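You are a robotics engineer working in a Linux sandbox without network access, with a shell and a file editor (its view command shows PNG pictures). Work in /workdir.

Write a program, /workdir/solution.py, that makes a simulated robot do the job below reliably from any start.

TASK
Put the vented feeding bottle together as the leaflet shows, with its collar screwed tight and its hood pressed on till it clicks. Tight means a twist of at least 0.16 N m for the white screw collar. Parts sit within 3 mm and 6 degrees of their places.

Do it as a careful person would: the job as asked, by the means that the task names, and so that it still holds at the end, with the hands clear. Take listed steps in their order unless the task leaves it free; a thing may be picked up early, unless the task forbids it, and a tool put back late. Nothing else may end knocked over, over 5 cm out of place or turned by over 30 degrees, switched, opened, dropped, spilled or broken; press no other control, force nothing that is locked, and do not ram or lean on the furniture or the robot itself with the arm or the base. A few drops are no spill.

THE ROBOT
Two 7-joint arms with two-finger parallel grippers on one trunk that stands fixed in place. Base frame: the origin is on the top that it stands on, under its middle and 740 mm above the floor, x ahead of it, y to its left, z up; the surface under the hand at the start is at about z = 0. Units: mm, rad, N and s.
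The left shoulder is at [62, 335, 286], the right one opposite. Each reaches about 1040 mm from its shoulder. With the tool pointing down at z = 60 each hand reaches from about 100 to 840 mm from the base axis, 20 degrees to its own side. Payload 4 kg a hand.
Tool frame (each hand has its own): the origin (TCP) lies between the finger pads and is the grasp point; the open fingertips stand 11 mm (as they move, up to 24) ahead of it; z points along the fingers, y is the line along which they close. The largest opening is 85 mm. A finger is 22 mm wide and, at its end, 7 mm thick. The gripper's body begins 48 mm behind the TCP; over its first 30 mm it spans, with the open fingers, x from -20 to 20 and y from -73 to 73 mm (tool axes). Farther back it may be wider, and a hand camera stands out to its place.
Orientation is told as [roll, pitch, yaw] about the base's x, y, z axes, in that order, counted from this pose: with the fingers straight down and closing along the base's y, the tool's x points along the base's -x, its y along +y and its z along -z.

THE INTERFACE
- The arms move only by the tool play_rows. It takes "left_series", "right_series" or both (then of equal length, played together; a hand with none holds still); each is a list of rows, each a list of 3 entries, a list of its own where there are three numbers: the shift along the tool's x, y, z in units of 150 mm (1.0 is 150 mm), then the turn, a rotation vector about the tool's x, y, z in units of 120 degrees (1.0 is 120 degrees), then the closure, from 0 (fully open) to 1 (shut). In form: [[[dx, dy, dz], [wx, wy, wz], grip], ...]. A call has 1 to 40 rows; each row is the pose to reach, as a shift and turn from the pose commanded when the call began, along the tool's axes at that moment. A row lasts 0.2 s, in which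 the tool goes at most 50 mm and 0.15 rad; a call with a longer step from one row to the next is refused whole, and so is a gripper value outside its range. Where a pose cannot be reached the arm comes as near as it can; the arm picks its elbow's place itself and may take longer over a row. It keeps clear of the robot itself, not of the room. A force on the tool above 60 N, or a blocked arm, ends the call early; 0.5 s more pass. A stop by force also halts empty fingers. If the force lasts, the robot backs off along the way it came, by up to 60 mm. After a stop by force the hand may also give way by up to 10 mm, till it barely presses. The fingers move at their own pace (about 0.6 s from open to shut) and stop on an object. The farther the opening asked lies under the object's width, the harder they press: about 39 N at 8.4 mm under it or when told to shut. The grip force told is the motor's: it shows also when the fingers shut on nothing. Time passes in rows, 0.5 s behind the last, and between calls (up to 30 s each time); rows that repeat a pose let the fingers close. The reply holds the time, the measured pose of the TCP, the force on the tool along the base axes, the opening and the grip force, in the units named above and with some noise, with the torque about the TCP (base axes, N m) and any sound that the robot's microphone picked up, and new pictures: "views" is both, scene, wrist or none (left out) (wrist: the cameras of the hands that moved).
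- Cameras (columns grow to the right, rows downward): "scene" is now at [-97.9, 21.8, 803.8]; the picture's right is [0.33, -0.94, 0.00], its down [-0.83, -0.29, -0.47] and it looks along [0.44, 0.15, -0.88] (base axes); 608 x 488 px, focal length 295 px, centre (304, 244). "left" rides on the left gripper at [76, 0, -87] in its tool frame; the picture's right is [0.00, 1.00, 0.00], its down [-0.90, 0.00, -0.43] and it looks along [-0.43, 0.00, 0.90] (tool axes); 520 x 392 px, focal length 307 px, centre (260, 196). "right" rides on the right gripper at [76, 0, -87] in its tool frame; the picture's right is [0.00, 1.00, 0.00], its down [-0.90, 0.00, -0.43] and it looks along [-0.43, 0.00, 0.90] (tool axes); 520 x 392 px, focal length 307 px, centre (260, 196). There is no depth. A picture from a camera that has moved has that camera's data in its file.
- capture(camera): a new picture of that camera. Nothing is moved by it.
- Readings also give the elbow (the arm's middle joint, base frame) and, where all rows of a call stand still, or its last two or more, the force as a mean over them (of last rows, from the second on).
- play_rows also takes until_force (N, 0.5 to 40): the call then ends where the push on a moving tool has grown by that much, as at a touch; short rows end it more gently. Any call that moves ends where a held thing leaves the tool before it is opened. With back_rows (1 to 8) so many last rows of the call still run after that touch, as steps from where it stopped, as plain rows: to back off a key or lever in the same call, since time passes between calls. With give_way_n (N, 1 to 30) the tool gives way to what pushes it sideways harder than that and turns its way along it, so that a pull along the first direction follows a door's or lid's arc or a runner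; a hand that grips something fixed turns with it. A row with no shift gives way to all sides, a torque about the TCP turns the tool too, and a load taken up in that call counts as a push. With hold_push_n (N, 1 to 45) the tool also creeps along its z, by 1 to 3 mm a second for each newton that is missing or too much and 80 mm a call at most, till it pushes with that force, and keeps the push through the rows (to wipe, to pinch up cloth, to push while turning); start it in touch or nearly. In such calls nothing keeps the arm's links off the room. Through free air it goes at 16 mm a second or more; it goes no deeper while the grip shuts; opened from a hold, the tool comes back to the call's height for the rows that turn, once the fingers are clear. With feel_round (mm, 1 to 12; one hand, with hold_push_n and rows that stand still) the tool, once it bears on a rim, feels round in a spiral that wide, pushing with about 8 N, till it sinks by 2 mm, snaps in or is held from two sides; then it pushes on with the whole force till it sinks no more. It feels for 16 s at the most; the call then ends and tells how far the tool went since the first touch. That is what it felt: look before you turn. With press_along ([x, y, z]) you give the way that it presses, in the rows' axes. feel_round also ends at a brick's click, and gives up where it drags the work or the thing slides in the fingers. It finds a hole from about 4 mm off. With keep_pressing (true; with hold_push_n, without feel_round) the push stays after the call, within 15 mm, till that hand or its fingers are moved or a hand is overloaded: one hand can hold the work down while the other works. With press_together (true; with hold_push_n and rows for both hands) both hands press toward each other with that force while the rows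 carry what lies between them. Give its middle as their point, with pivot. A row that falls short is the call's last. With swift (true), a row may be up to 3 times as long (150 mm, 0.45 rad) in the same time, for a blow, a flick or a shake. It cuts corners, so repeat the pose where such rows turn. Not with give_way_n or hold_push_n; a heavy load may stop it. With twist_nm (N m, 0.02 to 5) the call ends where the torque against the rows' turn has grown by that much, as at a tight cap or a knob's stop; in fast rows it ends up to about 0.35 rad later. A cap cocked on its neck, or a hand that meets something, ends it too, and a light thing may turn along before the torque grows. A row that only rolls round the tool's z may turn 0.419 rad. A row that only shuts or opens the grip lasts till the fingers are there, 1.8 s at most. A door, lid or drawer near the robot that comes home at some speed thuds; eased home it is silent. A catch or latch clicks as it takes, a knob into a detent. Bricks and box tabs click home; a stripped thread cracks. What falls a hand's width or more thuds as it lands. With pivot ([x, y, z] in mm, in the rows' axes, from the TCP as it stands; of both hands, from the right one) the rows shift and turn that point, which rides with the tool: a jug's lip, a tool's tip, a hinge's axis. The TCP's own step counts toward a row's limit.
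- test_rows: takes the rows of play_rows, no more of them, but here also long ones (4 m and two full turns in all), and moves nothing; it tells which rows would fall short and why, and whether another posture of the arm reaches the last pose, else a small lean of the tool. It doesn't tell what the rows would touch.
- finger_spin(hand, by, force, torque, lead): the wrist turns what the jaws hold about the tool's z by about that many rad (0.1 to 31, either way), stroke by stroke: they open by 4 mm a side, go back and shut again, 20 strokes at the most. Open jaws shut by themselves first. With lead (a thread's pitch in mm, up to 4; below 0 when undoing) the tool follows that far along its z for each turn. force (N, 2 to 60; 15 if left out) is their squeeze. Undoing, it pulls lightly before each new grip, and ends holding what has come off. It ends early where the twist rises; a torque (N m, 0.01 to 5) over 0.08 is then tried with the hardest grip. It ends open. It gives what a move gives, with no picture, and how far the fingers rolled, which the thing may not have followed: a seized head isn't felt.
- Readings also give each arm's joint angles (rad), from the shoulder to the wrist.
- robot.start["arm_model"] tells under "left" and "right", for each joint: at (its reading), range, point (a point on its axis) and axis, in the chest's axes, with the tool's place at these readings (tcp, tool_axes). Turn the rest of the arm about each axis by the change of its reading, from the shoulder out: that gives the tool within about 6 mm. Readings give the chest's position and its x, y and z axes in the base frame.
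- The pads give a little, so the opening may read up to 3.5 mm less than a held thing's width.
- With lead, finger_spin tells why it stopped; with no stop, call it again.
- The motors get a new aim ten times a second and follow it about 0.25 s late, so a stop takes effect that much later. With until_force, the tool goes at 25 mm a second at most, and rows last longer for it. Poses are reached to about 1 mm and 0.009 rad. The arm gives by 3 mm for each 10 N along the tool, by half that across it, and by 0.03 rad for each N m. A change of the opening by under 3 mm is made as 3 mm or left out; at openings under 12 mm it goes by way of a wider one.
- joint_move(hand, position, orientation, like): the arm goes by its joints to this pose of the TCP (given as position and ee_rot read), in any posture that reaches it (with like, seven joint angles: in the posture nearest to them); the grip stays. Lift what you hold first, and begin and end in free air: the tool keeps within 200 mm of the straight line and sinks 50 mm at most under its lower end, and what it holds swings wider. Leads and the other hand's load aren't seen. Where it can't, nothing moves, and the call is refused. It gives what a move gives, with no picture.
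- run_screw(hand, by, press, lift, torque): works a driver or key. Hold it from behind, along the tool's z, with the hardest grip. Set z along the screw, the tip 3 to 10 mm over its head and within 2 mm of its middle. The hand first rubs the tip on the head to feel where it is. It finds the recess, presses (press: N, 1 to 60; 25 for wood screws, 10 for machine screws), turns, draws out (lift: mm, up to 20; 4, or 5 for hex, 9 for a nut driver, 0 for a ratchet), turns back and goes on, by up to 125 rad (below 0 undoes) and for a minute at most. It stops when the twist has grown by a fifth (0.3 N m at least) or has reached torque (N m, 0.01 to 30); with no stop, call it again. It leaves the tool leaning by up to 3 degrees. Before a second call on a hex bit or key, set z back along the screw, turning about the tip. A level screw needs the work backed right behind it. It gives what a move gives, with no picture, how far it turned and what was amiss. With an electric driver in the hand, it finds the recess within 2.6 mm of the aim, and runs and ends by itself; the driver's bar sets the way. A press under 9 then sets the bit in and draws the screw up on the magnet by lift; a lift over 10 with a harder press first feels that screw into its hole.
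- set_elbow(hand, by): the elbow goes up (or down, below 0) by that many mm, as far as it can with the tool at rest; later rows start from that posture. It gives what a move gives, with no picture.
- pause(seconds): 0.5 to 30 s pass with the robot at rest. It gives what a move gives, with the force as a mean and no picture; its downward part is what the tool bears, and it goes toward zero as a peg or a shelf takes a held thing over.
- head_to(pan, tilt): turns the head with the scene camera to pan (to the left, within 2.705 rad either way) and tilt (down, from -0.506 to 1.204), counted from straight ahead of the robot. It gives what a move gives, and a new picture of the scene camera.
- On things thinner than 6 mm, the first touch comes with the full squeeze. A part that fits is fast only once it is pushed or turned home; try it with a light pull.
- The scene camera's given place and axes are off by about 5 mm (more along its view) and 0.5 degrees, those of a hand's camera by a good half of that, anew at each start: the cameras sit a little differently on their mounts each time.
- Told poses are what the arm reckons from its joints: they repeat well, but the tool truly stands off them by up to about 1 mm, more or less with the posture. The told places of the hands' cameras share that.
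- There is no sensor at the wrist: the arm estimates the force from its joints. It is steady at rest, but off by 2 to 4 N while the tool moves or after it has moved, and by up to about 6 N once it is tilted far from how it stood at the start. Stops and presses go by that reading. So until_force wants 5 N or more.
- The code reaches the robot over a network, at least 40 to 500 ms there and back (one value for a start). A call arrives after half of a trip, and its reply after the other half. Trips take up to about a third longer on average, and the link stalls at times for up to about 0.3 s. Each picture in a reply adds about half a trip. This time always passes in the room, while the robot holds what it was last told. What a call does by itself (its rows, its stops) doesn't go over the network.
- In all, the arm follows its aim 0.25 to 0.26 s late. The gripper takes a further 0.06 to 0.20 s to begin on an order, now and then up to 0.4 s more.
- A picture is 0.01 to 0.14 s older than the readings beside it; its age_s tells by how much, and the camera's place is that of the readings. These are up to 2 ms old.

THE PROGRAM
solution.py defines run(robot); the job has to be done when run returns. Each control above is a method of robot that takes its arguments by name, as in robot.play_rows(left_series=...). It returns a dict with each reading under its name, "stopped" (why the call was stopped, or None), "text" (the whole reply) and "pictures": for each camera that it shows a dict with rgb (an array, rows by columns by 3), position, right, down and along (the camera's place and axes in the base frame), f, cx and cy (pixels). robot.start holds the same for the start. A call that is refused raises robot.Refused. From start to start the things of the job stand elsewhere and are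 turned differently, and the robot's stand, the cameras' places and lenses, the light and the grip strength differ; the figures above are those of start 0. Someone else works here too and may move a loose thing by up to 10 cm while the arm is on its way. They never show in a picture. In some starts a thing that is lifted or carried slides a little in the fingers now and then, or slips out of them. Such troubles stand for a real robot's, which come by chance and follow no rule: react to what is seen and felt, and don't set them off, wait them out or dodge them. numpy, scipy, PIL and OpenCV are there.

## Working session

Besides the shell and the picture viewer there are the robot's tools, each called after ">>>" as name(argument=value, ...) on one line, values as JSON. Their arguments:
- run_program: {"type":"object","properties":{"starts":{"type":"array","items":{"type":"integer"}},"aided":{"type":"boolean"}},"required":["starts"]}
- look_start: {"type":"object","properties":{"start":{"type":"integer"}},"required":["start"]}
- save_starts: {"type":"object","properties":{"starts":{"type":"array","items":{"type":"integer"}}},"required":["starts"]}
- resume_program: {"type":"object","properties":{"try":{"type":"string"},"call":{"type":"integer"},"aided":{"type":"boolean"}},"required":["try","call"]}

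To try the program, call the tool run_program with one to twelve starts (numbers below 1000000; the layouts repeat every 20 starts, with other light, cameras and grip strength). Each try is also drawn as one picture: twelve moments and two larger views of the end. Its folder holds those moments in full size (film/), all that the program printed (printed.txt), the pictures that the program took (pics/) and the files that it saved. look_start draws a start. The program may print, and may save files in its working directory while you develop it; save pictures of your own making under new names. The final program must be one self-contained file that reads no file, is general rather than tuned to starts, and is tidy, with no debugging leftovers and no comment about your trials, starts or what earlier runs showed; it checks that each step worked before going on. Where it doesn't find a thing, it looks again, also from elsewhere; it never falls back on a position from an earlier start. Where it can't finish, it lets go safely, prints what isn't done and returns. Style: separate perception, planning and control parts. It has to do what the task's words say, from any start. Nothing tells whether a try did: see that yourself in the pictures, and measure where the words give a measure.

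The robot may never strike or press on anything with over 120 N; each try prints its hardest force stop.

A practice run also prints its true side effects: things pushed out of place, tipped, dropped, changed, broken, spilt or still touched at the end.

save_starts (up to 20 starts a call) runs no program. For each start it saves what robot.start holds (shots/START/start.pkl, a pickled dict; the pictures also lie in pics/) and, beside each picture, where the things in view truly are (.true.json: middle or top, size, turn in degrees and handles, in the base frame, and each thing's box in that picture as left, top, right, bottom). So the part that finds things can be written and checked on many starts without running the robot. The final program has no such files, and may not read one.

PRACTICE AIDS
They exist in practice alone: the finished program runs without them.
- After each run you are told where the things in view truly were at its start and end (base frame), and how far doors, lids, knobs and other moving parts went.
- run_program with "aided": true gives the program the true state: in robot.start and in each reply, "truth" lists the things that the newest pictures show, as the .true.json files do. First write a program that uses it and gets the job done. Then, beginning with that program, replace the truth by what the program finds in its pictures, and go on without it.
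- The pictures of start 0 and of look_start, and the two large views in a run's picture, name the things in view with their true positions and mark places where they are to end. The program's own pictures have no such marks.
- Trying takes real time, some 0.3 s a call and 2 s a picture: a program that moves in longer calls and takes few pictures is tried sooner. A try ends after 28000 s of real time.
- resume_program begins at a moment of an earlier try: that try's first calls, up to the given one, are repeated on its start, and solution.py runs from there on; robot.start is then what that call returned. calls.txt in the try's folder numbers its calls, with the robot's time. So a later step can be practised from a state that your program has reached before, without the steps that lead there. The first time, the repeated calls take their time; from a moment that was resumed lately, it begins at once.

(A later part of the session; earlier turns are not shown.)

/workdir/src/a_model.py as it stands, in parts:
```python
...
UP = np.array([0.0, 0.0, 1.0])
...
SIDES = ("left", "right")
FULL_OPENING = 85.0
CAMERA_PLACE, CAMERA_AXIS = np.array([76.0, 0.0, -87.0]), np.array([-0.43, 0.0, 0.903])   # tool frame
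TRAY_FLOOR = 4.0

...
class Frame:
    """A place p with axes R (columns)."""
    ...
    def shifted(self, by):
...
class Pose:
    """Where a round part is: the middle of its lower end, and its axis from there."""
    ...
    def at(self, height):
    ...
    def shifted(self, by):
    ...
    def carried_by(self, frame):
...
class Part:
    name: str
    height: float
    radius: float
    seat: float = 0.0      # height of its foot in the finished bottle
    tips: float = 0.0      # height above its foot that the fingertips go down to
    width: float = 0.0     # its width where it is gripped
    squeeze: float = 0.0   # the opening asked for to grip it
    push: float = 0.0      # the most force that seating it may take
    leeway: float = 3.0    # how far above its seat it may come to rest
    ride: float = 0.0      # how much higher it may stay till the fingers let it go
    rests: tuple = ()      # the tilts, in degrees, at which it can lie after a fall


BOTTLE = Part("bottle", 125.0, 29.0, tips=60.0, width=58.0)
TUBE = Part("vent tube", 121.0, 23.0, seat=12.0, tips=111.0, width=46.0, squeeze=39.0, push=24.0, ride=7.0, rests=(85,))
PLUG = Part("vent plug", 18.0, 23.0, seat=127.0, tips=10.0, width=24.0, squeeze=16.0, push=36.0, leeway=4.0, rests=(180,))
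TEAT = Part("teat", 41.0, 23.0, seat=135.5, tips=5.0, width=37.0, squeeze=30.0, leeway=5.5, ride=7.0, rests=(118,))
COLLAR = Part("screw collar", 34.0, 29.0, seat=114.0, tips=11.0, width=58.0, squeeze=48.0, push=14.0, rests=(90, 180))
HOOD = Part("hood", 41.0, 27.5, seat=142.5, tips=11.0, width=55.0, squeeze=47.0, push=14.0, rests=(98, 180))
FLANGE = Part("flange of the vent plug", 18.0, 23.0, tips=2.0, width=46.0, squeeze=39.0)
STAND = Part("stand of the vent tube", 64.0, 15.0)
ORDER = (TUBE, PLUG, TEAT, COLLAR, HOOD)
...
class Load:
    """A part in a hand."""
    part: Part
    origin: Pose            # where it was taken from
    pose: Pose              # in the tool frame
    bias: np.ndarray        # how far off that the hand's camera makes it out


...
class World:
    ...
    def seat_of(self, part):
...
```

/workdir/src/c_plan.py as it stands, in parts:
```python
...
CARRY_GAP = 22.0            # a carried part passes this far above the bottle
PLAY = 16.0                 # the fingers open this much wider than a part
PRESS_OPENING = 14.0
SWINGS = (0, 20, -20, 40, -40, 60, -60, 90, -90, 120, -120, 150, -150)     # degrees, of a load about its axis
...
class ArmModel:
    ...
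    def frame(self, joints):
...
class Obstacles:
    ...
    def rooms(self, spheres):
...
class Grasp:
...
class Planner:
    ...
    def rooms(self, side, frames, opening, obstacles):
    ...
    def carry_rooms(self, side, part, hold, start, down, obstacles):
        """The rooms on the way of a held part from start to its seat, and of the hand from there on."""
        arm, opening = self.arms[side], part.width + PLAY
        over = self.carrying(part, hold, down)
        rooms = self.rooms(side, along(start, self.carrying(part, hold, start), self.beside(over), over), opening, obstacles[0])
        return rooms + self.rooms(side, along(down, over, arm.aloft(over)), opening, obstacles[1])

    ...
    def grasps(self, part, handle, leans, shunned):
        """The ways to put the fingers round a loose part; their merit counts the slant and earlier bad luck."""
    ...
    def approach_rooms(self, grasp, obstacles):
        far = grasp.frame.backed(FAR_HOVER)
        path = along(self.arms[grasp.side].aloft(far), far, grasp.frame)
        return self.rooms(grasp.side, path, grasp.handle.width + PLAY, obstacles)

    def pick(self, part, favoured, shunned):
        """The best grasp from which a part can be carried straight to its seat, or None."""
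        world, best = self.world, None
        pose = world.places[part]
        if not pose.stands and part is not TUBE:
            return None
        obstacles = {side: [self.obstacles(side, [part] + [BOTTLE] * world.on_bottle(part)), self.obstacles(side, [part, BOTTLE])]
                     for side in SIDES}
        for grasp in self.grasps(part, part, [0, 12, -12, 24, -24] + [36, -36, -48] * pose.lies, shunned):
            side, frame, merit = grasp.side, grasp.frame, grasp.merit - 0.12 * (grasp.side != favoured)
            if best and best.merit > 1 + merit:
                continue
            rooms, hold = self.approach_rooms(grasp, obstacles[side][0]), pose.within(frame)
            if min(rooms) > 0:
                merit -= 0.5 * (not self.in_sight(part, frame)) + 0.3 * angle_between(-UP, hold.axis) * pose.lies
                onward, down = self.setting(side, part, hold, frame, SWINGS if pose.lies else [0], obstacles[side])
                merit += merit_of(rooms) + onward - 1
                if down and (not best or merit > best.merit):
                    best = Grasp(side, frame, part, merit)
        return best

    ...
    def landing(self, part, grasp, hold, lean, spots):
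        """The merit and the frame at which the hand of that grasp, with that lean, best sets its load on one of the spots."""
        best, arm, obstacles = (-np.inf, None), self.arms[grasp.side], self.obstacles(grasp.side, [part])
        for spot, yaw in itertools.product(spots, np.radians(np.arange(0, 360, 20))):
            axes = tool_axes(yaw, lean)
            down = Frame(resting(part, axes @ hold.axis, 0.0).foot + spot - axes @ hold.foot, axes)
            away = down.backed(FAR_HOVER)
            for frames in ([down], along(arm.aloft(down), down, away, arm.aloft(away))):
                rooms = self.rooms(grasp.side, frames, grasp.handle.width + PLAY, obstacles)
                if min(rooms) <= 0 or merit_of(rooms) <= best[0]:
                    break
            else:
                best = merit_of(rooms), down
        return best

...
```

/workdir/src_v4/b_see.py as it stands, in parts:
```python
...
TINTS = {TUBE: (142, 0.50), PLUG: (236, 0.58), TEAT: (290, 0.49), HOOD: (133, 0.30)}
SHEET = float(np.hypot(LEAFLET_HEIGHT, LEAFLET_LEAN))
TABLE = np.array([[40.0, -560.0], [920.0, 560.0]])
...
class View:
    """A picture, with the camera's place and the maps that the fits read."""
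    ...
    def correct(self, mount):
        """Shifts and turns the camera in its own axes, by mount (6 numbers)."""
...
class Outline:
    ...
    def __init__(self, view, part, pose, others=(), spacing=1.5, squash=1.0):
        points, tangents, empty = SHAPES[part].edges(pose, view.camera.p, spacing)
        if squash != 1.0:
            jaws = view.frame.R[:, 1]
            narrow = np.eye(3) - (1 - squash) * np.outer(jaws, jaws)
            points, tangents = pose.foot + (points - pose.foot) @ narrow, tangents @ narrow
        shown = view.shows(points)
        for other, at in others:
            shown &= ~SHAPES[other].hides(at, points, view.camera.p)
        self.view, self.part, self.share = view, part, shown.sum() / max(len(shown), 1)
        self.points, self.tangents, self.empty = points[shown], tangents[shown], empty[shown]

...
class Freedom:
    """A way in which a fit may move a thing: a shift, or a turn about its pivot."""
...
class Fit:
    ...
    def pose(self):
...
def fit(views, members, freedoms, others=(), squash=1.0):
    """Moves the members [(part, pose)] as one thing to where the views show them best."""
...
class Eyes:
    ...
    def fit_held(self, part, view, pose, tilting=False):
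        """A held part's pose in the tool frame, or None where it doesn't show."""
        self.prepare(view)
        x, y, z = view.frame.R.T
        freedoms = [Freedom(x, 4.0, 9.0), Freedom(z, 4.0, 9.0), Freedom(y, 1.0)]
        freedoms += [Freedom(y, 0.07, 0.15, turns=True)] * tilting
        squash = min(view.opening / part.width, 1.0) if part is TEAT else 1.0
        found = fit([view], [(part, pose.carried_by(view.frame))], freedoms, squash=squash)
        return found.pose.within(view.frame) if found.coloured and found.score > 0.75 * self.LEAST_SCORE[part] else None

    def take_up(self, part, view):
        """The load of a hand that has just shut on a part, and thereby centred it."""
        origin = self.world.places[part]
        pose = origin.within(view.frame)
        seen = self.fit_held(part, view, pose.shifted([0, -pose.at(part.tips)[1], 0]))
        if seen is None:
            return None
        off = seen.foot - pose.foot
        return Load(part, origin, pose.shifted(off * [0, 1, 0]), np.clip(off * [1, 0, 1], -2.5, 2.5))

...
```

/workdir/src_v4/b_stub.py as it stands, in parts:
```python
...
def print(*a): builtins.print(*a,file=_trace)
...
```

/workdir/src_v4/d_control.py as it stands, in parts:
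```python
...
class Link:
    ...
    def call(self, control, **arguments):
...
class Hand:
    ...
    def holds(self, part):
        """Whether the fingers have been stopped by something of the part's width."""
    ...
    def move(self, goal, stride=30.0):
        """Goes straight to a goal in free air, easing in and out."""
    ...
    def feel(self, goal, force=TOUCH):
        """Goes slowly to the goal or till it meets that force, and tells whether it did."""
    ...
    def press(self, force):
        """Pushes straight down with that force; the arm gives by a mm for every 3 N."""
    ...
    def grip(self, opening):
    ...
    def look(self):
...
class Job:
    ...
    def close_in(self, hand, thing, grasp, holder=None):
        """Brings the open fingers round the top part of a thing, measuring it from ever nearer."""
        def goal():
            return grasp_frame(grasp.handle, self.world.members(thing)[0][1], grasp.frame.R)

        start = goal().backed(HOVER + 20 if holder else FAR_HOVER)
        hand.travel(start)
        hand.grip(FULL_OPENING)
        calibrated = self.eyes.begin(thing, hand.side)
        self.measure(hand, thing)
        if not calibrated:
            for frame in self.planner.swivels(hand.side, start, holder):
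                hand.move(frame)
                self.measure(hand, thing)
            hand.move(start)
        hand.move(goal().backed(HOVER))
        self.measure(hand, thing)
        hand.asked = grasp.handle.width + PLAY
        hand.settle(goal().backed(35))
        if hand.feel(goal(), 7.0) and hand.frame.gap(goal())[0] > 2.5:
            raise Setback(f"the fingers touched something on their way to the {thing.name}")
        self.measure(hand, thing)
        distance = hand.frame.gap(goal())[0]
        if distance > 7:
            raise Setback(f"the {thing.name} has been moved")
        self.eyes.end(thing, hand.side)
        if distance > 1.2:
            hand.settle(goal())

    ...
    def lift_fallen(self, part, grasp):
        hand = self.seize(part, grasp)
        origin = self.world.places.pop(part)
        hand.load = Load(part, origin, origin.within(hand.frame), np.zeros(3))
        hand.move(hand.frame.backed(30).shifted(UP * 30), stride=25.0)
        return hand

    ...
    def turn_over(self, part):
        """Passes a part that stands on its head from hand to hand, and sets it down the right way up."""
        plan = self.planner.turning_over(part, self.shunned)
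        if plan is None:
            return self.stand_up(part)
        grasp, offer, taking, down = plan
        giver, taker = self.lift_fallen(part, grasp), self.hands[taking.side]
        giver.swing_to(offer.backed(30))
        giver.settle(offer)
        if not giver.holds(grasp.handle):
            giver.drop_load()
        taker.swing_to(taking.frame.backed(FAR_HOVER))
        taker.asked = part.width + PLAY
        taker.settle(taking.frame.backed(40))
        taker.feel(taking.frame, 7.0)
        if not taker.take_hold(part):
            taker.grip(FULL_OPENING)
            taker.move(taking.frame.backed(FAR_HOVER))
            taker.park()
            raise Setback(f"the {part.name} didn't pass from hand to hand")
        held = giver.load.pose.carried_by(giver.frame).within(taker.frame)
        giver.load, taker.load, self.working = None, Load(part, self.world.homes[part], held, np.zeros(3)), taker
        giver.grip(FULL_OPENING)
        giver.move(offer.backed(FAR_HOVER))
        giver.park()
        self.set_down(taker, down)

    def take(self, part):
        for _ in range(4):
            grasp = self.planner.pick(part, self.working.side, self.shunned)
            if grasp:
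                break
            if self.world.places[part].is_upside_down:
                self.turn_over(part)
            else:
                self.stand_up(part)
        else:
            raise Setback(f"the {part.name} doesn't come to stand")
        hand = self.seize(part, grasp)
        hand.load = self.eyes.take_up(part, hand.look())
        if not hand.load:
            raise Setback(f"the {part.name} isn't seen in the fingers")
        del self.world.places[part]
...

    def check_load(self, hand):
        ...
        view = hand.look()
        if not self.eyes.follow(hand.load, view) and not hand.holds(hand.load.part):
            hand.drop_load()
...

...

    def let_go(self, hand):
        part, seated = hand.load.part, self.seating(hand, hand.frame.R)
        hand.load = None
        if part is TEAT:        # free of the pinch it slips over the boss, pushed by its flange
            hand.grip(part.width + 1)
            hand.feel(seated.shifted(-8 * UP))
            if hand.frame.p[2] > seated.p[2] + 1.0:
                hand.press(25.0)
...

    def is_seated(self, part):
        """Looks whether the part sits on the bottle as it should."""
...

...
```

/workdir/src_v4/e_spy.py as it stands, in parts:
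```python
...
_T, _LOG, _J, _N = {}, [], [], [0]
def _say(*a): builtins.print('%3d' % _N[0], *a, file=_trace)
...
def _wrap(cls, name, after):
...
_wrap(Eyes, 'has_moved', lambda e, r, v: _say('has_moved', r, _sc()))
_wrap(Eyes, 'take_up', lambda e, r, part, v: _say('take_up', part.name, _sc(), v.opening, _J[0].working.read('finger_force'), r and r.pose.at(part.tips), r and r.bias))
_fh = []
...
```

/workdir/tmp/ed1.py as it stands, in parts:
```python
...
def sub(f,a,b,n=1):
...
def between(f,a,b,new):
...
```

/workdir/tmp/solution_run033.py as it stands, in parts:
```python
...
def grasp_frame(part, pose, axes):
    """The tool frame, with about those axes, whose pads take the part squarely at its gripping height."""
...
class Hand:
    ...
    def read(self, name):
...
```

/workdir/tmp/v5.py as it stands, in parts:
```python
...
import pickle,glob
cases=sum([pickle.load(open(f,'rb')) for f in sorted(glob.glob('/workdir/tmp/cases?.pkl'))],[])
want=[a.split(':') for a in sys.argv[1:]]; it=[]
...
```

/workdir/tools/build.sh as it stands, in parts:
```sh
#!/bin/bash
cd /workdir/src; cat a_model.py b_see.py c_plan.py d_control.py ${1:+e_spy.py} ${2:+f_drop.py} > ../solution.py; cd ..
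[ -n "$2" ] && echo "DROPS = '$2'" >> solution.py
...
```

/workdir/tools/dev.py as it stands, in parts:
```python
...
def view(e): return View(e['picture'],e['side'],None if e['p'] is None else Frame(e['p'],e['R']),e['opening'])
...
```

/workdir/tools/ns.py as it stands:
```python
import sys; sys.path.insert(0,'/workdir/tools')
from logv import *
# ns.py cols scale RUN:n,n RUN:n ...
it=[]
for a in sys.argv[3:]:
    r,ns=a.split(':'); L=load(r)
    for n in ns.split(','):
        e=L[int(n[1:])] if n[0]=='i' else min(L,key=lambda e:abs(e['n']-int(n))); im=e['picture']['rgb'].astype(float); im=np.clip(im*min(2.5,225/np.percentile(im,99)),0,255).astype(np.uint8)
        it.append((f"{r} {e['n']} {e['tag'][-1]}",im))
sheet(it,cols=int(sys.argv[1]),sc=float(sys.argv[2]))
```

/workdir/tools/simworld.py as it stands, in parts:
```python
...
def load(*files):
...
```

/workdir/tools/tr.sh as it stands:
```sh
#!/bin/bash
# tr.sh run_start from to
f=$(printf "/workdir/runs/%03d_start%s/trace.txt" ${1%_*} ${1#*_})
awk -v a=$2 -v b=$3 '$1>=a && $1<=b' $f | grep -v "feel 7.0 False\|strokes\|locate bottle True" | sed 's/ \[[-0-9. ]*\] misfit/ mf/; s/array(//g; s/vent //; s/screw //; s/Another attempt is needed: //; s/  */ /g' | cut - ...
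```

```bash
cd /workdir && cp -r src src_v5 && cat tmp/ed1.py && python3 - <<'EOF'
import sys; sys.path.insert(0,'/workdir/tmp')
from ed1 import *
sub('a_model.py', '''    rests: tuple = ()      # the tilts, in degrees, at which it can lie after a fall
''', '''    rests: tuple = ()      # the tilts, in degrees, at which it can lie after a fall
    play: float = PLAY

    @property
    def opening(self):
        """Of the fingers, on their way to it and from it."""
        return self.width + self.play
''')
sub('a_model.py', '''FULL_OPENING = 85.0
''', '''FULL_OPENING = 85.0
PLAY = 16.0                 # the fingers open this much wider than a part
''')
sub('c_plan.py', '''PLAY = 16.0                 # the fingers open this much wider than a part
''', '')
sub('a_model.py', '''STAND = Part(''', '''NIPPLE = Part("nipple of the teat", 41.0, 23.0, tips=29.5, width=12.0, squeeze=5.0, play=36.0)
STAND = Part(''')
sub('a_model.py', '''    part: Part
    origin: Pose ''', '''    part: Part
    handle: Part            # what of it the fingers hold
    origin: Pose ''')
sub('b_see.py', '''        squash = min(view.opening / part.width, 1.0) if part is TEAT else 1.0
        found = fit([view], [(part, pose.carried_by(view.frame))], freedoms, squash=squash)
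''', '''        found = fit([view], [(part, pose.carried_by(view.frame))], freedoms)
''')
sub('b_see.py', 'def take_up(self, part, view):', 'def take_up(self, part, handle, view):')
sub('b_see.py', 'pose.shifted([0, -pose.at(part.tips)[1], 0])', 'pose.shifted([0, -pose.at(handle.tips)[1], 0])')
sub('b_see.py', 'return Load(part, origin,', 'return Load(part, handle, origin,')
sub('c_plan.py', 'arm, opening = self.arms[side], part.width + PLAY', 'arm, opening = self.arms[side], part.opening')
sub('c_plan.py', 'return self.rooms(grasp.side, path, grasp.handle.width + PLAY, obstacles)', 'return self.rooms(grasp.side, path, grasp.handle.opening, obstacles)')
sub('c_plan.py', 'frames, grasp.handle.width + PLAY, obstacles)', 'frames, grasp.handle.opening, obstacles)')
sub('c_plan.py', '''        for grasp in self.grasps(part, part, [0, 12''', '''        for grasp in self.grasps(part, NIPPLE if part is TEAT else part, [0, 12''')
sub('c_plan.py', 'best = Grasp(side, frame, part, merit)', 'best = replace(grasp, merit=merit)')
sub('d_control.py', 'hand.asked = grasp.handle.width + PLAY', 'hand.asked = grasp.handle.opening')
sub('d_control.py', 'hand.load = Load(part, origin,', 'hand.load = Load(part, grasp.handle, origin,')
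sub('d_control.py', 'taker.asked = part.width + PLAY', 'taker.asked = part.opening')
sub('d_control.py', 'Load(part, self.world.homes[part], held', 'Load(part, part, self.world.homes[part], held')
sub('d_control.py', 'self.eyes.take_up(part, hand.look())', 'self.eyes.take_up(part, grasp.handle, hand.look())')
sub('d_control.py', 'not hand.holds(hand.load.part):', 'not hand.holds(hand.load.handle):')
between('d_control.py', '    def let_go(self, hand):', '    def is_seated', '''    def let_go(self, hand):
        handle, hand.load = hand.load.handle, None
        hand.grip(handle.opening)
        hand.move(hand.frame.shifted(UP * 65))
        hand.grip(FULL_OPENING)

''')
sub('e_spy.py', "lambda e, r, part, v: _say('take_up'", "lambda e, r, part, h, v: _say('take_up'")
EOF
grep -n "PLAY\|Load(" src/*.py; tools/build.sh spy; grep -n "let_go" -A8 src/d_control.py | head -30
```

```text
import re
def sub(f,a,b,n=1):
    p='/workdir/src/'+f; s=open(p).read(); assert s.count(a)==n,(f,a,s.count(a)); open(p,'w').write(s.replace(a,b))
def between(f,a,b,new):
    p='/workdir/src/'+f; s=open(p).read(); assert s.count(a)==1,(a,s.count(a)); i=s.index(a); j=s.index(b,i+1); open(p,'w').write(s[:i]+new+s[j:])
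src/a_model.py:22:PLAY = 16.0                 # the fingers open this much wider than a part
src/a_model.py:130:    play: float = PLAY
src/b_see.py:633:        return Load(part, handle, origin, pose.shifted(off * [0, 1, 0]), np.clip(off * [1, 0, 1], -2.5, 2.5))
src/d_control.py:160:            self.grip(FULL_OPENING if self.way_out else min(max(self.opening + PLAY, self.asked), FULL_OPENING))
src/d_control.py:291:        hand.load = Load(part, grasp.handle, origin, origin.within(hand.frame), np.zeros(3))
src/d_control.py:332:        giver.load, taker.load, self.working = None, Load(part, part, self.world.homes[part], held, np.zeros(3)), taker
1965 solution.py
413:    def let_go(self, hand):
414-        handle, hand.load = hand.load.handle, None
415-        hand.grip(handle.opening)
416-        hand.move(hand.frame.shifted(UP * 65))
417-        hand.grip(FULL_OPENING)
418-
419-    def is_seated(self, part):
420-        """Looks whether the part sits on the bottle as it should."""
421-        hand, views = self.working, []
--
435:        self.let_go(hand)
436-        if not self.is_seated(part):
437-            raise Setback(f"the {part.name} doesn't sit right")
438-        self.world.fitted.append(part)
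439-
440-    # ---- screwing and clicking ----
441-
442-    def hold_bottle(self, holder):
443-        hand = self.use(holder.side)
```

>>> run_program(starts=[54,50], aided=true)

```text
start 54: the program ran to its end; ended at 1451 s after 566 calls; force stops 0; side effects: none; picture: runs/047_start54/film.png
truly, at the start (base frame, mm): wide-neck feeding bottle middle [213.0, 72.0, 63.0], turned -96.0 degrees; blue vent tube middle [314.0, 244.0, 65.0], turned -88.0 degrees; green vent plug middle [302.0, 173.0, 13.0], turned -88.0 degrees; yellow latex teat middle [230.0, -49.0, 25.0], turned -92.0 degrees; white screw collar middle [261.0, -118.0, 21.0], turned -92.0 degrees; blue teat hood middle [226.0, -185.0, 25.0], turned -92.0 degrees; feeding bottle leaflet middle [532.0, -35.0, 133.0], turned -79.0 degrees; vent parts tray middle [305.0, 209.0, 32.0], turned -88.0 degrees; teat parts tray middle [243.0, -117.0, 7.0], turned -92.0 degrees
truly, at the end (base frame, mm): wide-neck feeding bottle middle [212.0, 71.0, 63.0], turned -96.0 degrees; blue vent tube middle [212.0, 71.0, 73.0], turned -88.0 degrees; green vent plug middle [212.0, 71.0, 136.0], turned -87.0 degrees; yellow latex teat middle [403.0, -23.0, 14.0], turned 99.0 degrees; white screw collar middle [261.0, -118.0, 21.0], turned -92.0 degrees; blue teat hood middle [226.0, -185.0, 25.0], turned -92.0 degrees; feeding bottle leaflet middle [532.0, -35.0, 133.0], turned -79.0 degrees; teat parts tray middle [242.0, -118.0, 7.0], turned -92.0 degrees
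118 Another attempt is needed: the teat doesn't sit right.
163 A look is left out: the robot refused joint_move (it found no way there; nothing moved).
165 A look is left out: the robot refused joint_move (it found no way there; nothing moved).
187 Another attempt is needed: the teat isn't seen in the fingers.
222 Another attempt is needed: the teat doesn't sit right.
279 A look is left out: the robot refused joint_move (it found no way there; nothing moved).
281 A look is left out: the robot refused joint_move (it found no way there; nothing moved).
298 Another attempt is needed: the teat has been moved.
318 Another attempt is needed: the teat isn't seen in the fingers.
338 Another attempt is needed: the teat isn't seen in the fingers.
386 Another attempt is needed: the teat isn't seen in the fingers.
421 Another attempt is needed: the teat doesn't sit right.
529 Another attempt is needed: the teat doesn't sit right.
562 Stopped, because 9 attempts at the teat went wrong. Not done: the teat is not fitted; the screw collar is not fitted; the hood is not fitted; the collar is not tight; the hood has not clicked.

start 50: the program ran to its end; ended at 543 s after 226 calls; force stops 0; side effects: none; picture: runs/047_start50/film.png
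truly, at the start (base frame, mm): wide-neck feeding bottle middle [244.0, 10.0, 63.0], turned -89.0 degrees; blue vent tube middle [220.0, 213.0, 65.0], turned -55.0 degrees; green vent plug middle [248.0, 146.0, 13.0], turned -55.0 degrees; yellow latex teat middle [256.0, -92.0, 25.0], turned -86.0 degrees; white screw collar middle [293.0, -158.0, 21.0], turned -86.0 degrees; blue teat hood middle [264.0, -228.0, 25.0], turned -86.0 degrees; feeding bottle leaflet middle [490.0, -96.0, 133.0], turned -96.0 degrees; teat parts tray middle [275.0, -159.0, 7.0], turned -86.0 degrees; vent parts tray middle [232.0, 178.0, 32.0], turned -55.0 degrees
truly, at the end (base frame, mm): wide-neck feeding bottle middle [244.0, 10.0, 63.0], turned -89.0 degrees; blue vent tube middle [244.0, 9.0, 73.0], turned -67.0 degrees; green vent plug middle [244.0, 10.0, 136.0], turned -56.0 degrees; yellow latex teat middle [245.0, -6.0, 160.0], turned 143.0 degrees; white screw collar middle [294.0, -159.0, 21.0], turned -87.0 degrees; blue teat hood middle [265.0, -228.0, 25.0], turned -87.0 degrees; feeding bottle leaflet middle [490.0, -96.0, 133.0], turned -96.0 degrees; teat parts tray middle [276.0, -160.0, 7.0], turned -87.0 degrees; vent parts tray middle [232.0, 178.0, 32.0], turned -55.0 degrees
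115 Another attempt is needed: the teat doesn't sit right.
189 Another attempt is needed: the teat doesn't sit right.
226 Stopped, because the teat is not to be found. Not done: the teat is not fitted; the screw collar is not fitted; the hood is not fitted; the collar is not tight; the hood has not clicked.
```

```bash
cd /workdir && tools/tr.sh 47_54 85 125 170; tools/tr.sh 47_50 90 125 170
```

```text
 89 measure l teat True 0.79/1.0 err [-1.4 4.5 -0. ] tilt 0.0/0 mf +0.3
 91 measure l teat True 0.82/1.0 err [-0.5 0.6 -0. ] tilt 0.0/0 mf +1.6
 93 measure l teat True 0.83/1.0 err [-0.3 0.5 -0. ] tilt 0.0/0 mf +0.2
 96 measure l teat True 0.79/1.0 err [-0.1 0.1 -0. ] tilt 0.0/0 mf +2.0
100 measure l teat True 0.83/1.0 err [ 0. -0. -0.1] tilt 0.0/0 mf +5.8
103 take_up teat 0.47/0.7 8.8 18.4 [ 0.3 1.7 48.4] [-2.5 0. 2.5]
106 follow teat False 0.29/0.7 [-17.3 1.8 40.5 -0. ] None err [-1.5 -0.9 0.4] tilt 0.3/0 8.8 19.1
109 follow teat True 0.49/0.8 None [-27. -1.8 68.9 -10.1] err [-19.8 21.8 -69.4] tilt 10.3/0 8.8 19.2
112 feel 6.0 False z 244.0 seat [-0.4 0.2 -7.1]
113 play_rows heard: thud
116 inspect teat 0.46/1.0 NOCOL None 
118 inspect teat 0.37/2.0 NOCOL None 
118 !! the teat doesn't sit right.
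119 rivals teat
119 locate teat False 
119 rivals bottle
119 locate bottle False err [-183.7 133. 142.5] tilt 0.0/119
 90 measure l teat True 0.85/1.0 err [-0.2 -1.3 0. ] tilt 0.0/0 mf +0.1
 93 measure l teat True 0.86/1.0 err [-0.2 -1.2 0. ] tilt 0.0/0 mf +0.2
 97 measure l teat True 0.86/1.0 err [-0.1 -1.4 0. ] tilt 0.0/0 mf +0.2
100 take_up teat 0.47/0.8 8.3 22.5 [-0.2 -0.9 48.8] [-2.5 -0. 2.5]
103 follow teat True 0.53/0.8 [-25. 1.4 58.3 -2.4] [-24.4 1.4 57.9 -0. ] err [-15.8 16.8 -51.8] tilt 0.0/1 8.3 22.6
106 follow teat True 0.51/0.8 [0.8 0.3 2.2 0. ] [-1.6 0.2 -0.5 0. ] err [-17.6 17.9 -51.1] tilt 0.1/1 8.3 22.8
109 feel 6.0 False z 239.5 seat [ 0.1 -0.5 -7.2]
110 play_rows heard: thud
113 inspect teat 0.44/1.0 NOCOL None 
115 inspect teat 0.45/2.0 NOCOL None 
115 !! the teat doesn't sit right.
116 rivals teat [298. -85.]/116 0.30 147 [298. -86.]/114 0.30 143 [297. -86.]/82 0.25 139 [298. -83.]/155 0.23 98 [302. -71.]/101 0.21 136
116 locate teat False 0.97/0.5 
116 locate bottle False 0.40/0.2 err [-50.8 80.5 138.5] tilt 0.0/114
```

```bash
cd /workdir && export OMP_NUM_THREADS=1 OPENBLAS_NUM_THREADS=1 && python3 tools/ns.py 3 1 47_54:100,103,106 47_50:97,100,103
```

```text
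(no output)
```

View /workdir/tmp/a.png

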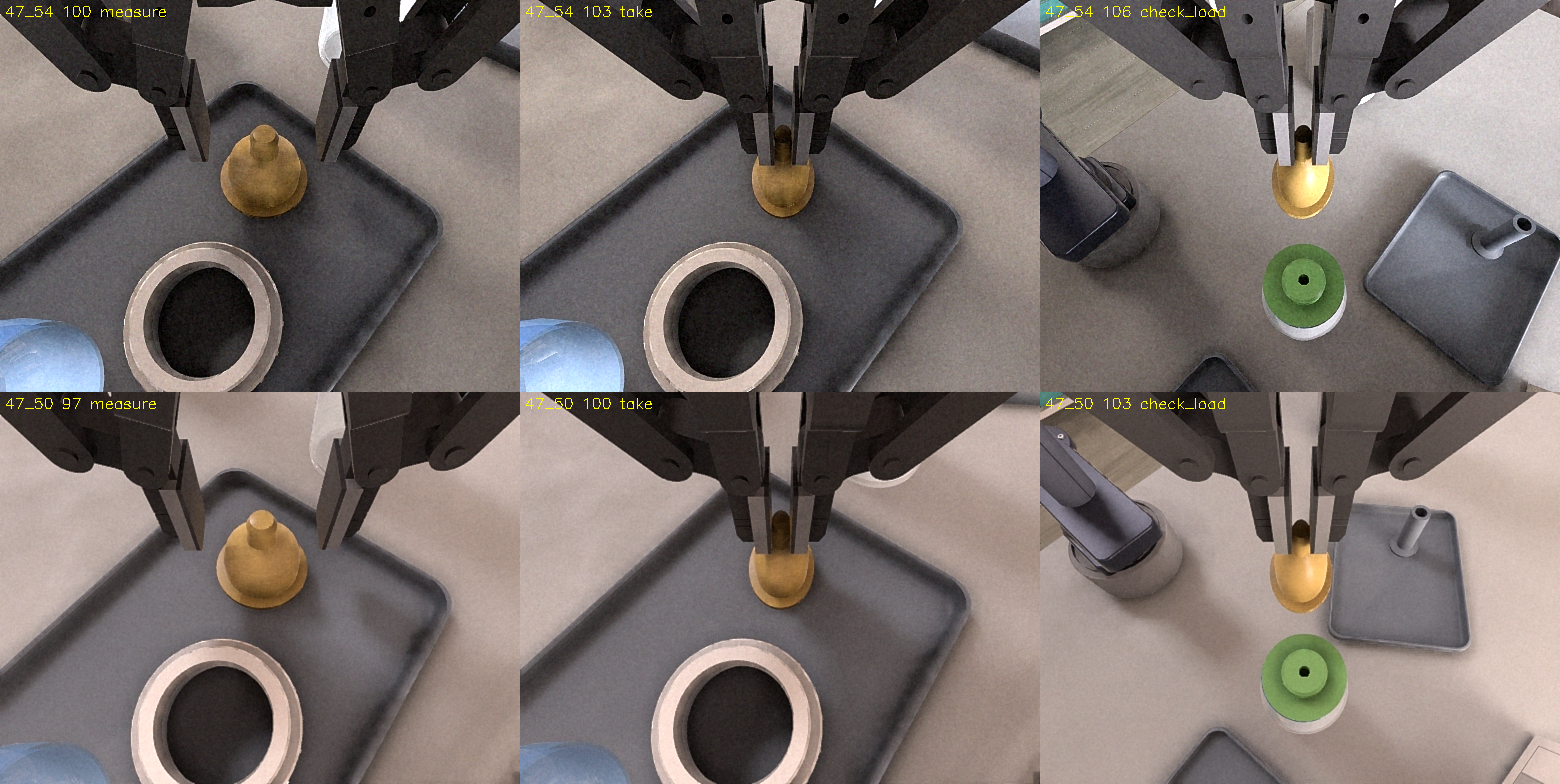

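```bash
cd /workdir && python3 - <<'EOF'
import sys; sys.path.insert(0,'/workdir/tmp')
from ed1 import *
sub('b_see.py', '''        found = fit([view], [(part, pose.carried_by(view.frame))], freedoms)
''', '''        squash = min(view.opening / NIPPLE.width, 1.0) if part is TEAT else 1.0
        found = fit([view], [(part, pose.carried_by(view.frame))], freedoms, squash=squash)
''')
sub('a_model.py', 'tips=29.5, width=12.0, squeeze=5.0', 'tips=29.5, width=12.2, squeeze=6.0')
sub('a_model.py', 'squeeze=30.0, leeway=5.5, ride=7.0', 'squeeze=30.0, leeway=5.5, ride=10.0')
between('d_control.py', '    def let_go(self, hand):', '    def is_seated', '''    def let_go(self, hand):
        part, hand.load = hand.load.part, None
        if part is TEAT:        # free of the pinch it slips over the boss, pushed by its flange
            seated = grasp_frame(part, self.world.seat_of(part), hand.frame.R)
            hand.grip(part.width + 2)
            hand.feel(seated.shifted(-8 * UP))
            if hand.frame.p[2] > seated.p[2] + 1.0:
                hand.press(25.0)
        hand.grip(part.opening)
        hand.move(hand.frame.shifted(UP * 65))
        hand.grip(FULL_OPENING)

''')
EOF
cat >> src/e_spy.py <<'EOF'
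def _gripped(hand, r, opening):
    if opening == TEAT.width + 2:
        t = [t for t in hand.link.call("capture", camera=hand.side)["truth"] if "latex" in t["name"]]
        _say('  released', t and (np.array(t[0]["centre"]) - _J[0].world.seat_of(TEAT).at(21), t[0]["tilt"]))
_wrap(Hand, 'grip', _gripped)
EOF
tools/build.sh spy
```

```text
1977 solution.py
```

>>> run_program(starts=[54,50], aided=true)

```text
start 54: the program ran to its end; ended at 522 s after 221 calls; force stops 0; side effects: none; picture: runs/048_start54/film.png
truly, at the start (base frame, mm): wide-neck feeding bottle middle [213.0, 72.0, 63.0], turned -96.0 degrees; blue vent tube middle [314.0, 244.0, 65.0], turned -88.0 degrees; green vent plug middle [302.0, 173.0, 13.0], turned -88.0 degrees; yellow latex teat middle [230.0, -49.0, 25.0], turned -92.0 degrees; white screw collar middle [261.0, -118.0, 21.0], turned -92.0 degrees; blue teat hood middle [226.0, -185.0, 25.0], turned -92.0 degrees; feeding bottle leaflet middle [532.0, -35.0, 133.0], turned -79.0 degrees; vent parts tray middle [305.0, 209.0, 32.0], turned -88.0 degrees; teat parts tray middle [243.0, -117.0, 7.0], turned -92.0 degrees
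truly, at the end (base frame, mm): wide-neck feeding bottle middle [211.0, 71.0, 63.0], turned -94.0 degrees; yellow latex teat middle [210.0, 71.0, 156.0], turned -82.0 degrees; white screw collar middle [211.0, 71.0, 131.0], turned -106.0 degrees; blue teat hood middle [211.0, 71.0, 163.0], turned -92.0 degrees; vent parts tray middle [305.0, 209.0, 32.0], turned -88.0 degrees; teat parts tray middle [243.0, -117.0, 7.0], turned -92.0 degrees; feeding bottle leaflet middle [532.0, -35.0, 133.0], turned -79.0 degrees
220 The bottle is put together: the collar is tight and the hood has clicked.

start 50: the program ran to its end; ended at 501 s after 232 calls; force stops 0; side effects: none; picture: runs/048_start50/film.png
truly, at the start (base frame, mm): wide-neck feeding bottle middle [244.0, 10.0, 63.0], turned -89.0 degrees; blue vent tube middle [220.0, 213.0, 65.0], turned -55.0 degrees; green vent plug middle [248.0, 146.0, 13.0], turned -55.0 degrees; yellow latex teat middle [256.0, -92.0, 25.0], turned -86.0 degrees; white screw collar middle [293.0, -158.0, 21.0], turned -86.0 degrees; blue teat hood middle [264.0, -228.0, 25.0], turned -86.0 degrees; feeding bottle leaflet middle [490.0, -96.0, 133.0], turned -96.0 degrees; teat parts tray middle [275.0, -159.0, 7.0], turned -86.0 degrees; vent parts tray middle [232.0, 178.0, 32.0], turned -55.0 degrees
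truly, at the end (base frame, mm): wide-neck feeding bottle middle [245.0, 8.0, 63.0], turned -90.0 degrees; yellow latex teat middle [244.0, 8.0, 156.0], turned -88.0 degrees; white screw collar middle [245.0, 8.0, 131.0], turned -87.0 degrees; blue teat hood middle [245.0, 8.0, 163.0], turned -85.0 degrees; feeding bottle leaflet middle [490.0, -96.0, 133.0], turned -96.0 degrees; vent parts tray middle [232.0, 178.0, 32.0], turned -55.0 degrees; teat parts tray middle [275.0, -160.0, 7.0], turned -86.0 degrees
60 Another attempt is needed: the vent plug is not where it was.
231 The bottle is put together: the collar is tight and the hood has clicked.
```

```bash
cd /workdir && for r in 48_54 48_50; do grep -A11 "take_up teat" runs/0${r%_*}_start${r#*_}/trace.txt | cut -c1-170; echo; done
```

```text
102 take_up teat 0.74/0.7 9.2 13.4 [ 0.9  0.  48.2] [-1.5 -0.   2.5]
105 follow teat True 0.84/0.7 [-0.5  0.5  1.   0.7] [-0.7  0.5  1.9  0. ] err [ 0.4 -1.1  0.2] tilt 0.1/0 9.2 13.1
105 locate bottle True 0.84/0.8 err [-0.4  0.2  0. ] tilt 0.0/0
108 follow teat True 0.88/0.7 [-0.4  0.   0.8  0.8] [-0.6  0.   1.5  0. ] err [-0.2 -1.1  0. ] tilt 0.0/0 9.2 13.7
111   feel 6.0 True z 198.0 seat [ 0.8 -0.8  9.3]
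113   released (array([ 0.4, -0.2, -0.5]), 0)
114   feel 6.0 True z 160.1 goal [ 0.3 -0.4  4.8]
118 inspect teat 0.91/1.0 [-0.3  0.  -2. ] err [-0.6  0.1 -1.5] tilt 0.5/0
122 measure l screw collar True 0.68/1.0 err [-0.7 -0.2 -0. ] tilt 0.0/0 [  1.3  -0.3 -11.1] misfit +0.0
124 measure l screw collar True 0.67/1.0 err [-0.6 -0.2 -0. ] tilt 0.0/0 [  1.3  -0.3 -11.4] misfit +0.1
127   feel 7.0 False z 35.3 goal [ 0.  -0.6  0.3]
128 measure l screw collar True 0.53/1.0 err [-0.8 -0.3 -0.1] tilt 0.0/0 [  1.3  -0.2 -12.4] misfit +1.4

119 take_up teat 0.72/0.7 8.3 22.4 [ 0.1  0.7 48.7] [0.4 0.  0.4]
122 follow teat True 0.84/0.7 [0.4 0.7 0.4 0. ] [ 1.3 -0.   2.   4.9] err [ 2.  -3.   4.6] tilt 4.9/0 8.3 22.1
122 locate bottle True 0.88/0.8 err [ 0.1 -0.7  0. ] tilt 0.0/0
125 follow teat True 0.85/0.7 [ 0.8 -0.1 -0.8 -0.1] [ 0.9 -0.1 -1.1  0. ] err [ 1.9 -2.4  4.6] tilt 0.2/5 8.3 22.9
128   feel 6.0 True z 205.0 seat [-0.2 -0.2 14.1]
130   released (array([-1.1,  0.7, -0.5]), 0)
131   feel 6.0 True z 160.9 goal [-0.4  0.6  5.3]
135 inspect teat 0.85/1.0 [-0.  -0.9 -0.5] err [ 0.1 -0.5  0. ] tilt 0.3/0
139 measure l screw collar True 0.72/1.0 err [-0.4 -1.1  0. ] tilt 0.0/0 [ 0.4 -1.5  0.6] misfit +0.0
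141 measure l screw collar True 0.70/1.0 err [-0.4 -1.1  0. ] tilt 0.0/0 [ 0.4 -1.5  0.7] misfit +0.0
144   feel 7.0 False z 34.5 goal [-0.2  0.6 -0.5]
145 measure l screw collar True 0.60/1.0 err [-0.4 -1.3 -0. ] tilt 0.0/0 [ 0.5 -1.4  0.5] misfit +0.4
```

```bash
cd /workdir && export OMP_NUM_THREADS=1 OPENBLAS_NUM_THREADS=1 && cat > tmp/sq.py <<'EOF'
import sys, pickle, glob
sys.path.insert(0,'/workdir')
src=''.join(open('/workdir/src/'+f).read() for f in ('a_model.py','b_see.py'))
exec(src)
np.set_printoptions(precision=1, suppress=True, linewidth=190)
for run in sys.argv[1:]:
    L = pickle.load(open(glob.glob('/workdir/runs/0%s_start%s/log.pkl' % tuple(run.split('_')))[0],'rb'))
    for e in L:
        if e['opening'] < 11 and 'teat' in e['now']:
            v = View(e['picture'], e['side'], Frame(e['p'], e['R']), e['opening']); v.correct(e['mount'])
            t = e['now']['teat']
            if t['tilt'] > 3: continue
            pose = Pose(np.array(t['centre']) - 21*UP)
            x,y,z = e['R'].T
            out=[]
            for sq in np.arange(0.66,0.79,0.02):
                f = fit([v], [(TEAT, pose)], [Freedom(x,4,9),Freedom(z,4,9),Freedom(y,1.0)], squash=sq)
                d = e['R'].T @ (f.pose.foot - pose.foot)
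                out.append('%.2f(%.1f %.1f)' % (f.score, d[0], d[2]))
            print(run, e['n'], e['opening'], *out)
EOF
python3 tmp/sq.py 47_54 47_50 48_54 48_50
```

```text
47_54 103 8.8 0.57(-0.2 0.9) 0.64(-0.6 1.5) 0.72(-1.2 2.4) 0.75(-1.5 2.9) 0.76(-2.1 4.0) 0.71(-2.8 5.5) 0.61(-3.5 6.8)
47_54 106 8.8 0.64(-0.2 0.5) 0.73(-0.8 1.7) 0.80(-1.5 2.9) 0.84(-2.2 4.1) 0.84(-2.9 5.3) 0.80(-3.9 6.7) 0.73(-4.9 8.3)
47_54 109 8.8 0.60(0.6 0.5) 0.67(0.6 0.4) 0.74(0.2 1.1) 0.79(-0.7 2.7) 0.79(-1.8 4.9) 0.75(-2.9 6.9) 0.71(-4.5 10.4)
47_54 187 8.8 0.65(1.3 -0.5) 0.69(1.0 0.2) 0.76(0.4 1.0) 0.79(-0.3 2.1) 0.76(-1.0 3.2) 0.74(-3.0 7.1) 0.70(-4.6 10.4)
47_54 207 8.8 0.60(0.3 0.4) 0.68(-0.2 1.1) 0.75(-0.7 1.8) 0.79(-1.2 2.8) 0.82(-2.2 4.9) 0.80(-2.9 6.3) 0.73(-3.9 8.1)
47_54 210 8.8 0.64(1.4 0.1) 0.73(1.3 0.2) 0.79(0.9 1.2) 0.83(0.4 2.2) 0.83(-0.2 3.1) 0.81(-1.6 5.2) 0.75(-2.5 6.7)
47_54 318 8.8 0.55(1.1 -0.6) 0.62(1.2 -0.8) 0.71(0.8 -0.2) 0.76(0.2 0.7) 0.79(-0.5 2.0) 0.78(-1.4 3.4) 0.73(-2.5 5.3)
47_54 338 8.8 0.56(1.5 -1.7) 0.62(1.1 -1.2) 0.69(0.4 0.3) 0.75(-0.4 1.3) 0.76(-0.8 1.8) 0.76(-1.5 3.0) 0.76(-4.3 8.8)
47_54 386 8.8 0.60(0.7 -0.9) 0.67(0.2 0.1) 0.75(-0.4 1.1) 0.78(-1.0 2.0) 0.78(-2.1 4.1) 0.75(-3.1 5.6) 0.72(-4.9 9.5)
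47_54 406 8.8 0.63(0.2 0.8) 0.71(0.2 1.0) 0.77(-0.3 1.8) 0.80(-1.1 3.4) 0.80(-1.7 4.5) 0.76(-2.7 6.5) 0.69(-3.5 8.0)
47_54 409 8.8 0.66(0.5 0.2) 0.72(0.2 0.7) 0.76(0.1 1.3) 0.79(-0.5 2.1) 0.81(-1.7 3.7) 0.78(-2.4 5.0) 0.72(-3.3 6.6)
47_54 514 8.8 0.54(-0.6 1.0) 0.60(-0.4 0.6) 0.67(-1.0 2.0) 0.72(-1.5 2.8) 0.73(-2.1 3.8) 0.69(-3.0 5.5) 0.59(-3.6 6.6)
47_54 517 8.8 0.66(1.1 -0.9) 0.76(0.9 -0.6) 0.83(0.0 1.2) 0.85(-0.8 2.7) 0.82(-1.7 4.3) 0.75(-2.7 6.2) 0.70(-4.9 11.1)
47_50 100 8.3 0.64(1.3 0.1) 0.73(1.0 0.2) 0.82(0.5 1.2) 0.87(-0.0 2.3) 0.88(-0.6 3.3) 0.83(-1.1 4.2) 0.75(-2.0 5.8)
47_50 103 8.3 0.65(1.1 0.5) 0.74(0.7 1.3) 0.81(0.2 2.1) 0.86(-0.6 3.6) 0.85(-1.3 4.8) 0.81(-2.0 5.9) 0.74(-2.6 6.8)
47_50 106 8.3 0.69(1.0 -0.0) 0.77(0.6 0.8) 0.84(0.2 1.6) 0.88(-0.3 2.6) 0.87(-1.2 4.0) 0.82(-2.0 5.2) 0.75(-3.1 6.9)
47_50 174 8.6 0.62(1.7 -0.6) 0.70(1.5 -0.4) 0.76(1.1 0.2) 0.79(0.4 1.3) 0.78(-0.4 2.8) 0.75(-1.4 4.4) 0.75(-4.9 13.6)
47_50 177 8.6 0.69(3.2 -6.6) 0.73(1.2 -1.8) 0.79(0.5 -0.7) 0.81(-0.3 0.7) 0.79(-1.0 2.0) 0.75(-2.0 3.9) 0.70(-3.5 7.6)
48_54 102 9.2 0.47(0.7 0.0) 0.54(0.6 0.3) 0.62(0.2 0.8) 0.68(-0.3 1.7) 0.72(-0.8 2.6) 0.74(-1.3 3.6) 0.74(-1.8 4.6)
48_54 105 9.2 0.54(1.2 -0.1) 0.62(1.5 -0.6) 0.72(1.2 -0.0) 0.79(0.3 1.4) 0.82(-0.5 2.9) 0.83(-1.3 4.3) 0.81(-2.3 6.0)
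48_54 108 9.2 0.53(0.4 0.4) 0.61(0.6 -0.0) 0.70(0.5 0.0) 0.78(-0.1 1.4) 0.84(-0.7 2.5) 0.87(-1.6 4.1) 0.85(-2.5 5.8)
48_50 119 8.3 0.63(1.6 -0.2) 0.72(1.3 0.3) 0.80(0.8 1.1) 0.84(0.3 1.9) 0.85(-0.4 3.4) 0.82(-1.0 4.7) 0.75(-1.8 6.0)
48_50 122 8.3 0.65(1.5 -0.3) 0.75(1.0 0.9) 0.82(0.5 1.9) 0.86(-0.2 3.2) 0.84(-0.9 4.3) 0.79(-1.5 5.3) 0.71(-2.0 6.1)
```

```bash
cd /workdir && export OMP_NUM_THREADS=1 OPENBLAS_NUM_THREADS=1 && cat > tmp/sq2.py <<'EOF'
import sys, pickle, glob
sys.path.insert(0,'/workdir')
src=''.join(open('/workdir/src/'+f).read() for f in ('a_model.py','b_see.py'))
exec(src.replace('narrow = np.eye(3) - (1 - squash) * np.outer(jaws, jaws)','narrow = np.eye(3) - (1 - squash) * np.outer(jaws, jaws) + BULGE * np.outer(view.frame.R[:,0], view.frame.R[:,0])'))
np.set_printoptions(precision=1, suppress=True, linewidth=190)
rows=[]
for run in sys.argv[1:]:
    L = pickle.load(open(glob.glob('/workdir/runs/0%s_start%s/log.pkl' % tuple(run.split('_')))[0],'rb'))
    for e in L:
        if e['opening'] < 9 and 'teat' in e['now']:
            v = View(e['picture'], e['side'], Frame(e['p'], e['R']), e['opening']); v.correct(e['mount'])
            t = e['now']['teat']
            if t['tilt'] > 3: continue
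            rows.append((v, Pose(np.array(t['centre']) - 21*UP), e))
for BULGE in (0, 0.03, 0.06, 0.1):
    for sq in (0.70, 0.715, 0.73):
        o=[]
        for v,pose,e in rows:
            x,y,z = e['R'].T
            f = fit([v], [(TEAT, pose)], [Freedom(x,4,9),Freedom(z,4,9),Freedom(y,1.0)], squash=sq)
            g = fit([v], [(TEAT, pose)], [Freedom(x,4,9),Freedom(z,4,9),Freedom(y,1.0), Freedom(y,0.07,0.15,turns=True)], squash=sq)
            d = e['R'].T @ (f.pose.foot - pose.foot); dg = e['R'].T @ (g.pose.foot - pose.foot)
            o.append([100*f.score, d[0], d[2], 100*g.score, dg[0], dg[2], np.degrees((e['R'].T @ g.pose.axis)[0] - (e['R'].T @ UP)[0])])
        o=np.array(o); print(BULGE, sq, o.mean(0), o.std(0))
EOF
python3 tmp/sq2.py 47_54 47_50 48_50
```

```text
0 0.7 [77.   0.1  1.3 79.7  0.3 -0.3  1.8] [4.7 0.7 0.9 4.3 0.6 0.8 1.6]
0 0.715 [80.2 -0.4  2.1 81.6 -0.3  1.   1.2] [4.4 0.7 0.8 4.  0.7 0.7 1.6]
0 0.73 [81.3 -0.9  3.  81.6 -0.8  2.2  0.8] [4.  0.7 0.9 3.7 0.7 0.7 1.3]
0.03 0.7 [73.4 -0.8  2.  77.7 -0.5  0.1  2.7] [4.9 0.8 1.  5.6 0.7 1.1 1.6]
0.03 0.715 [78.2 -1.3  3.2 80.7 -1.   1.3  2.3] [4.6 0.8 1.1 4.4 0.7 1.  1.4]
0.03 0.73 [80.9 -1.9  4.2 81.8 -1.6  2.5  1.8] [4.2 0.7 1.1 3.8 0.7 0.9 1.2]
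0.06 0.7 [70.  -1.4  2.1 75.  -1.2  0.2  3.1] [4.7 1.2 2.8 5.5 1.2 2.2 1.9]
0.06 0.715 [75.  -2.2  4.  78.6 -1.8  1.7  2.9] [4.6 1.  2.  5.4 0.9 1.5 1.2]
0.06 0.73 [79.2 -2.9  5.4 81.1 -2.5  3.2  2.6] [4.5 0.8 1.3 4.3 0.8 1.4 0.7]
0.1 0.7 [66.  -1.9  1.4 69.5 -2.3  1.   3.9] [4.6 1.7 4.3 6.  1.2 2.3 1.9]
0.1 0.715 [70.1 -2.9  3.8 74.2 -3.   2.5  3.4] [4.4 1.5 3.8 5.8 1.2 2.3 1.7]
0.1 0.73 [75.  -3.9  6.4 77.6 -3.4  3.6  3.1] [4.8 1.3 3.  5.8 1.1 2.2 1.4]
```

```bash
cd /workdir && python3 - <<'EOF'
import sys; sys.path.insert(0,'/workdir/tmp')
from ed1 import *
sub('b_see.py', '''        squash = min(view.opening / NIPPLE.width, 1.0) if part is TEAT else 1.0
        found = fit([view], [(part, pose.carried_by(view.frame))], freedoms, squash=squash)
''', '''        found = fit([view], [(part, pose.carried_by(view.frame))], freedoms, squash=PINCHED if part is TEAT else 1.0)
''')
sub('b_see.py', '''SHEET = float''', '''PINCHED = 0.715             # the share of its width that the teat keeps between the fingers
SHEET = float''')
sub('a_model.py', 'tips=29.5, width=12.2, squeeze=6.0', 'tips=29.5, width=12.0, squeeze=4.0')
EOF
tools/build.sh spy
```

```text
1977 solution.py
```

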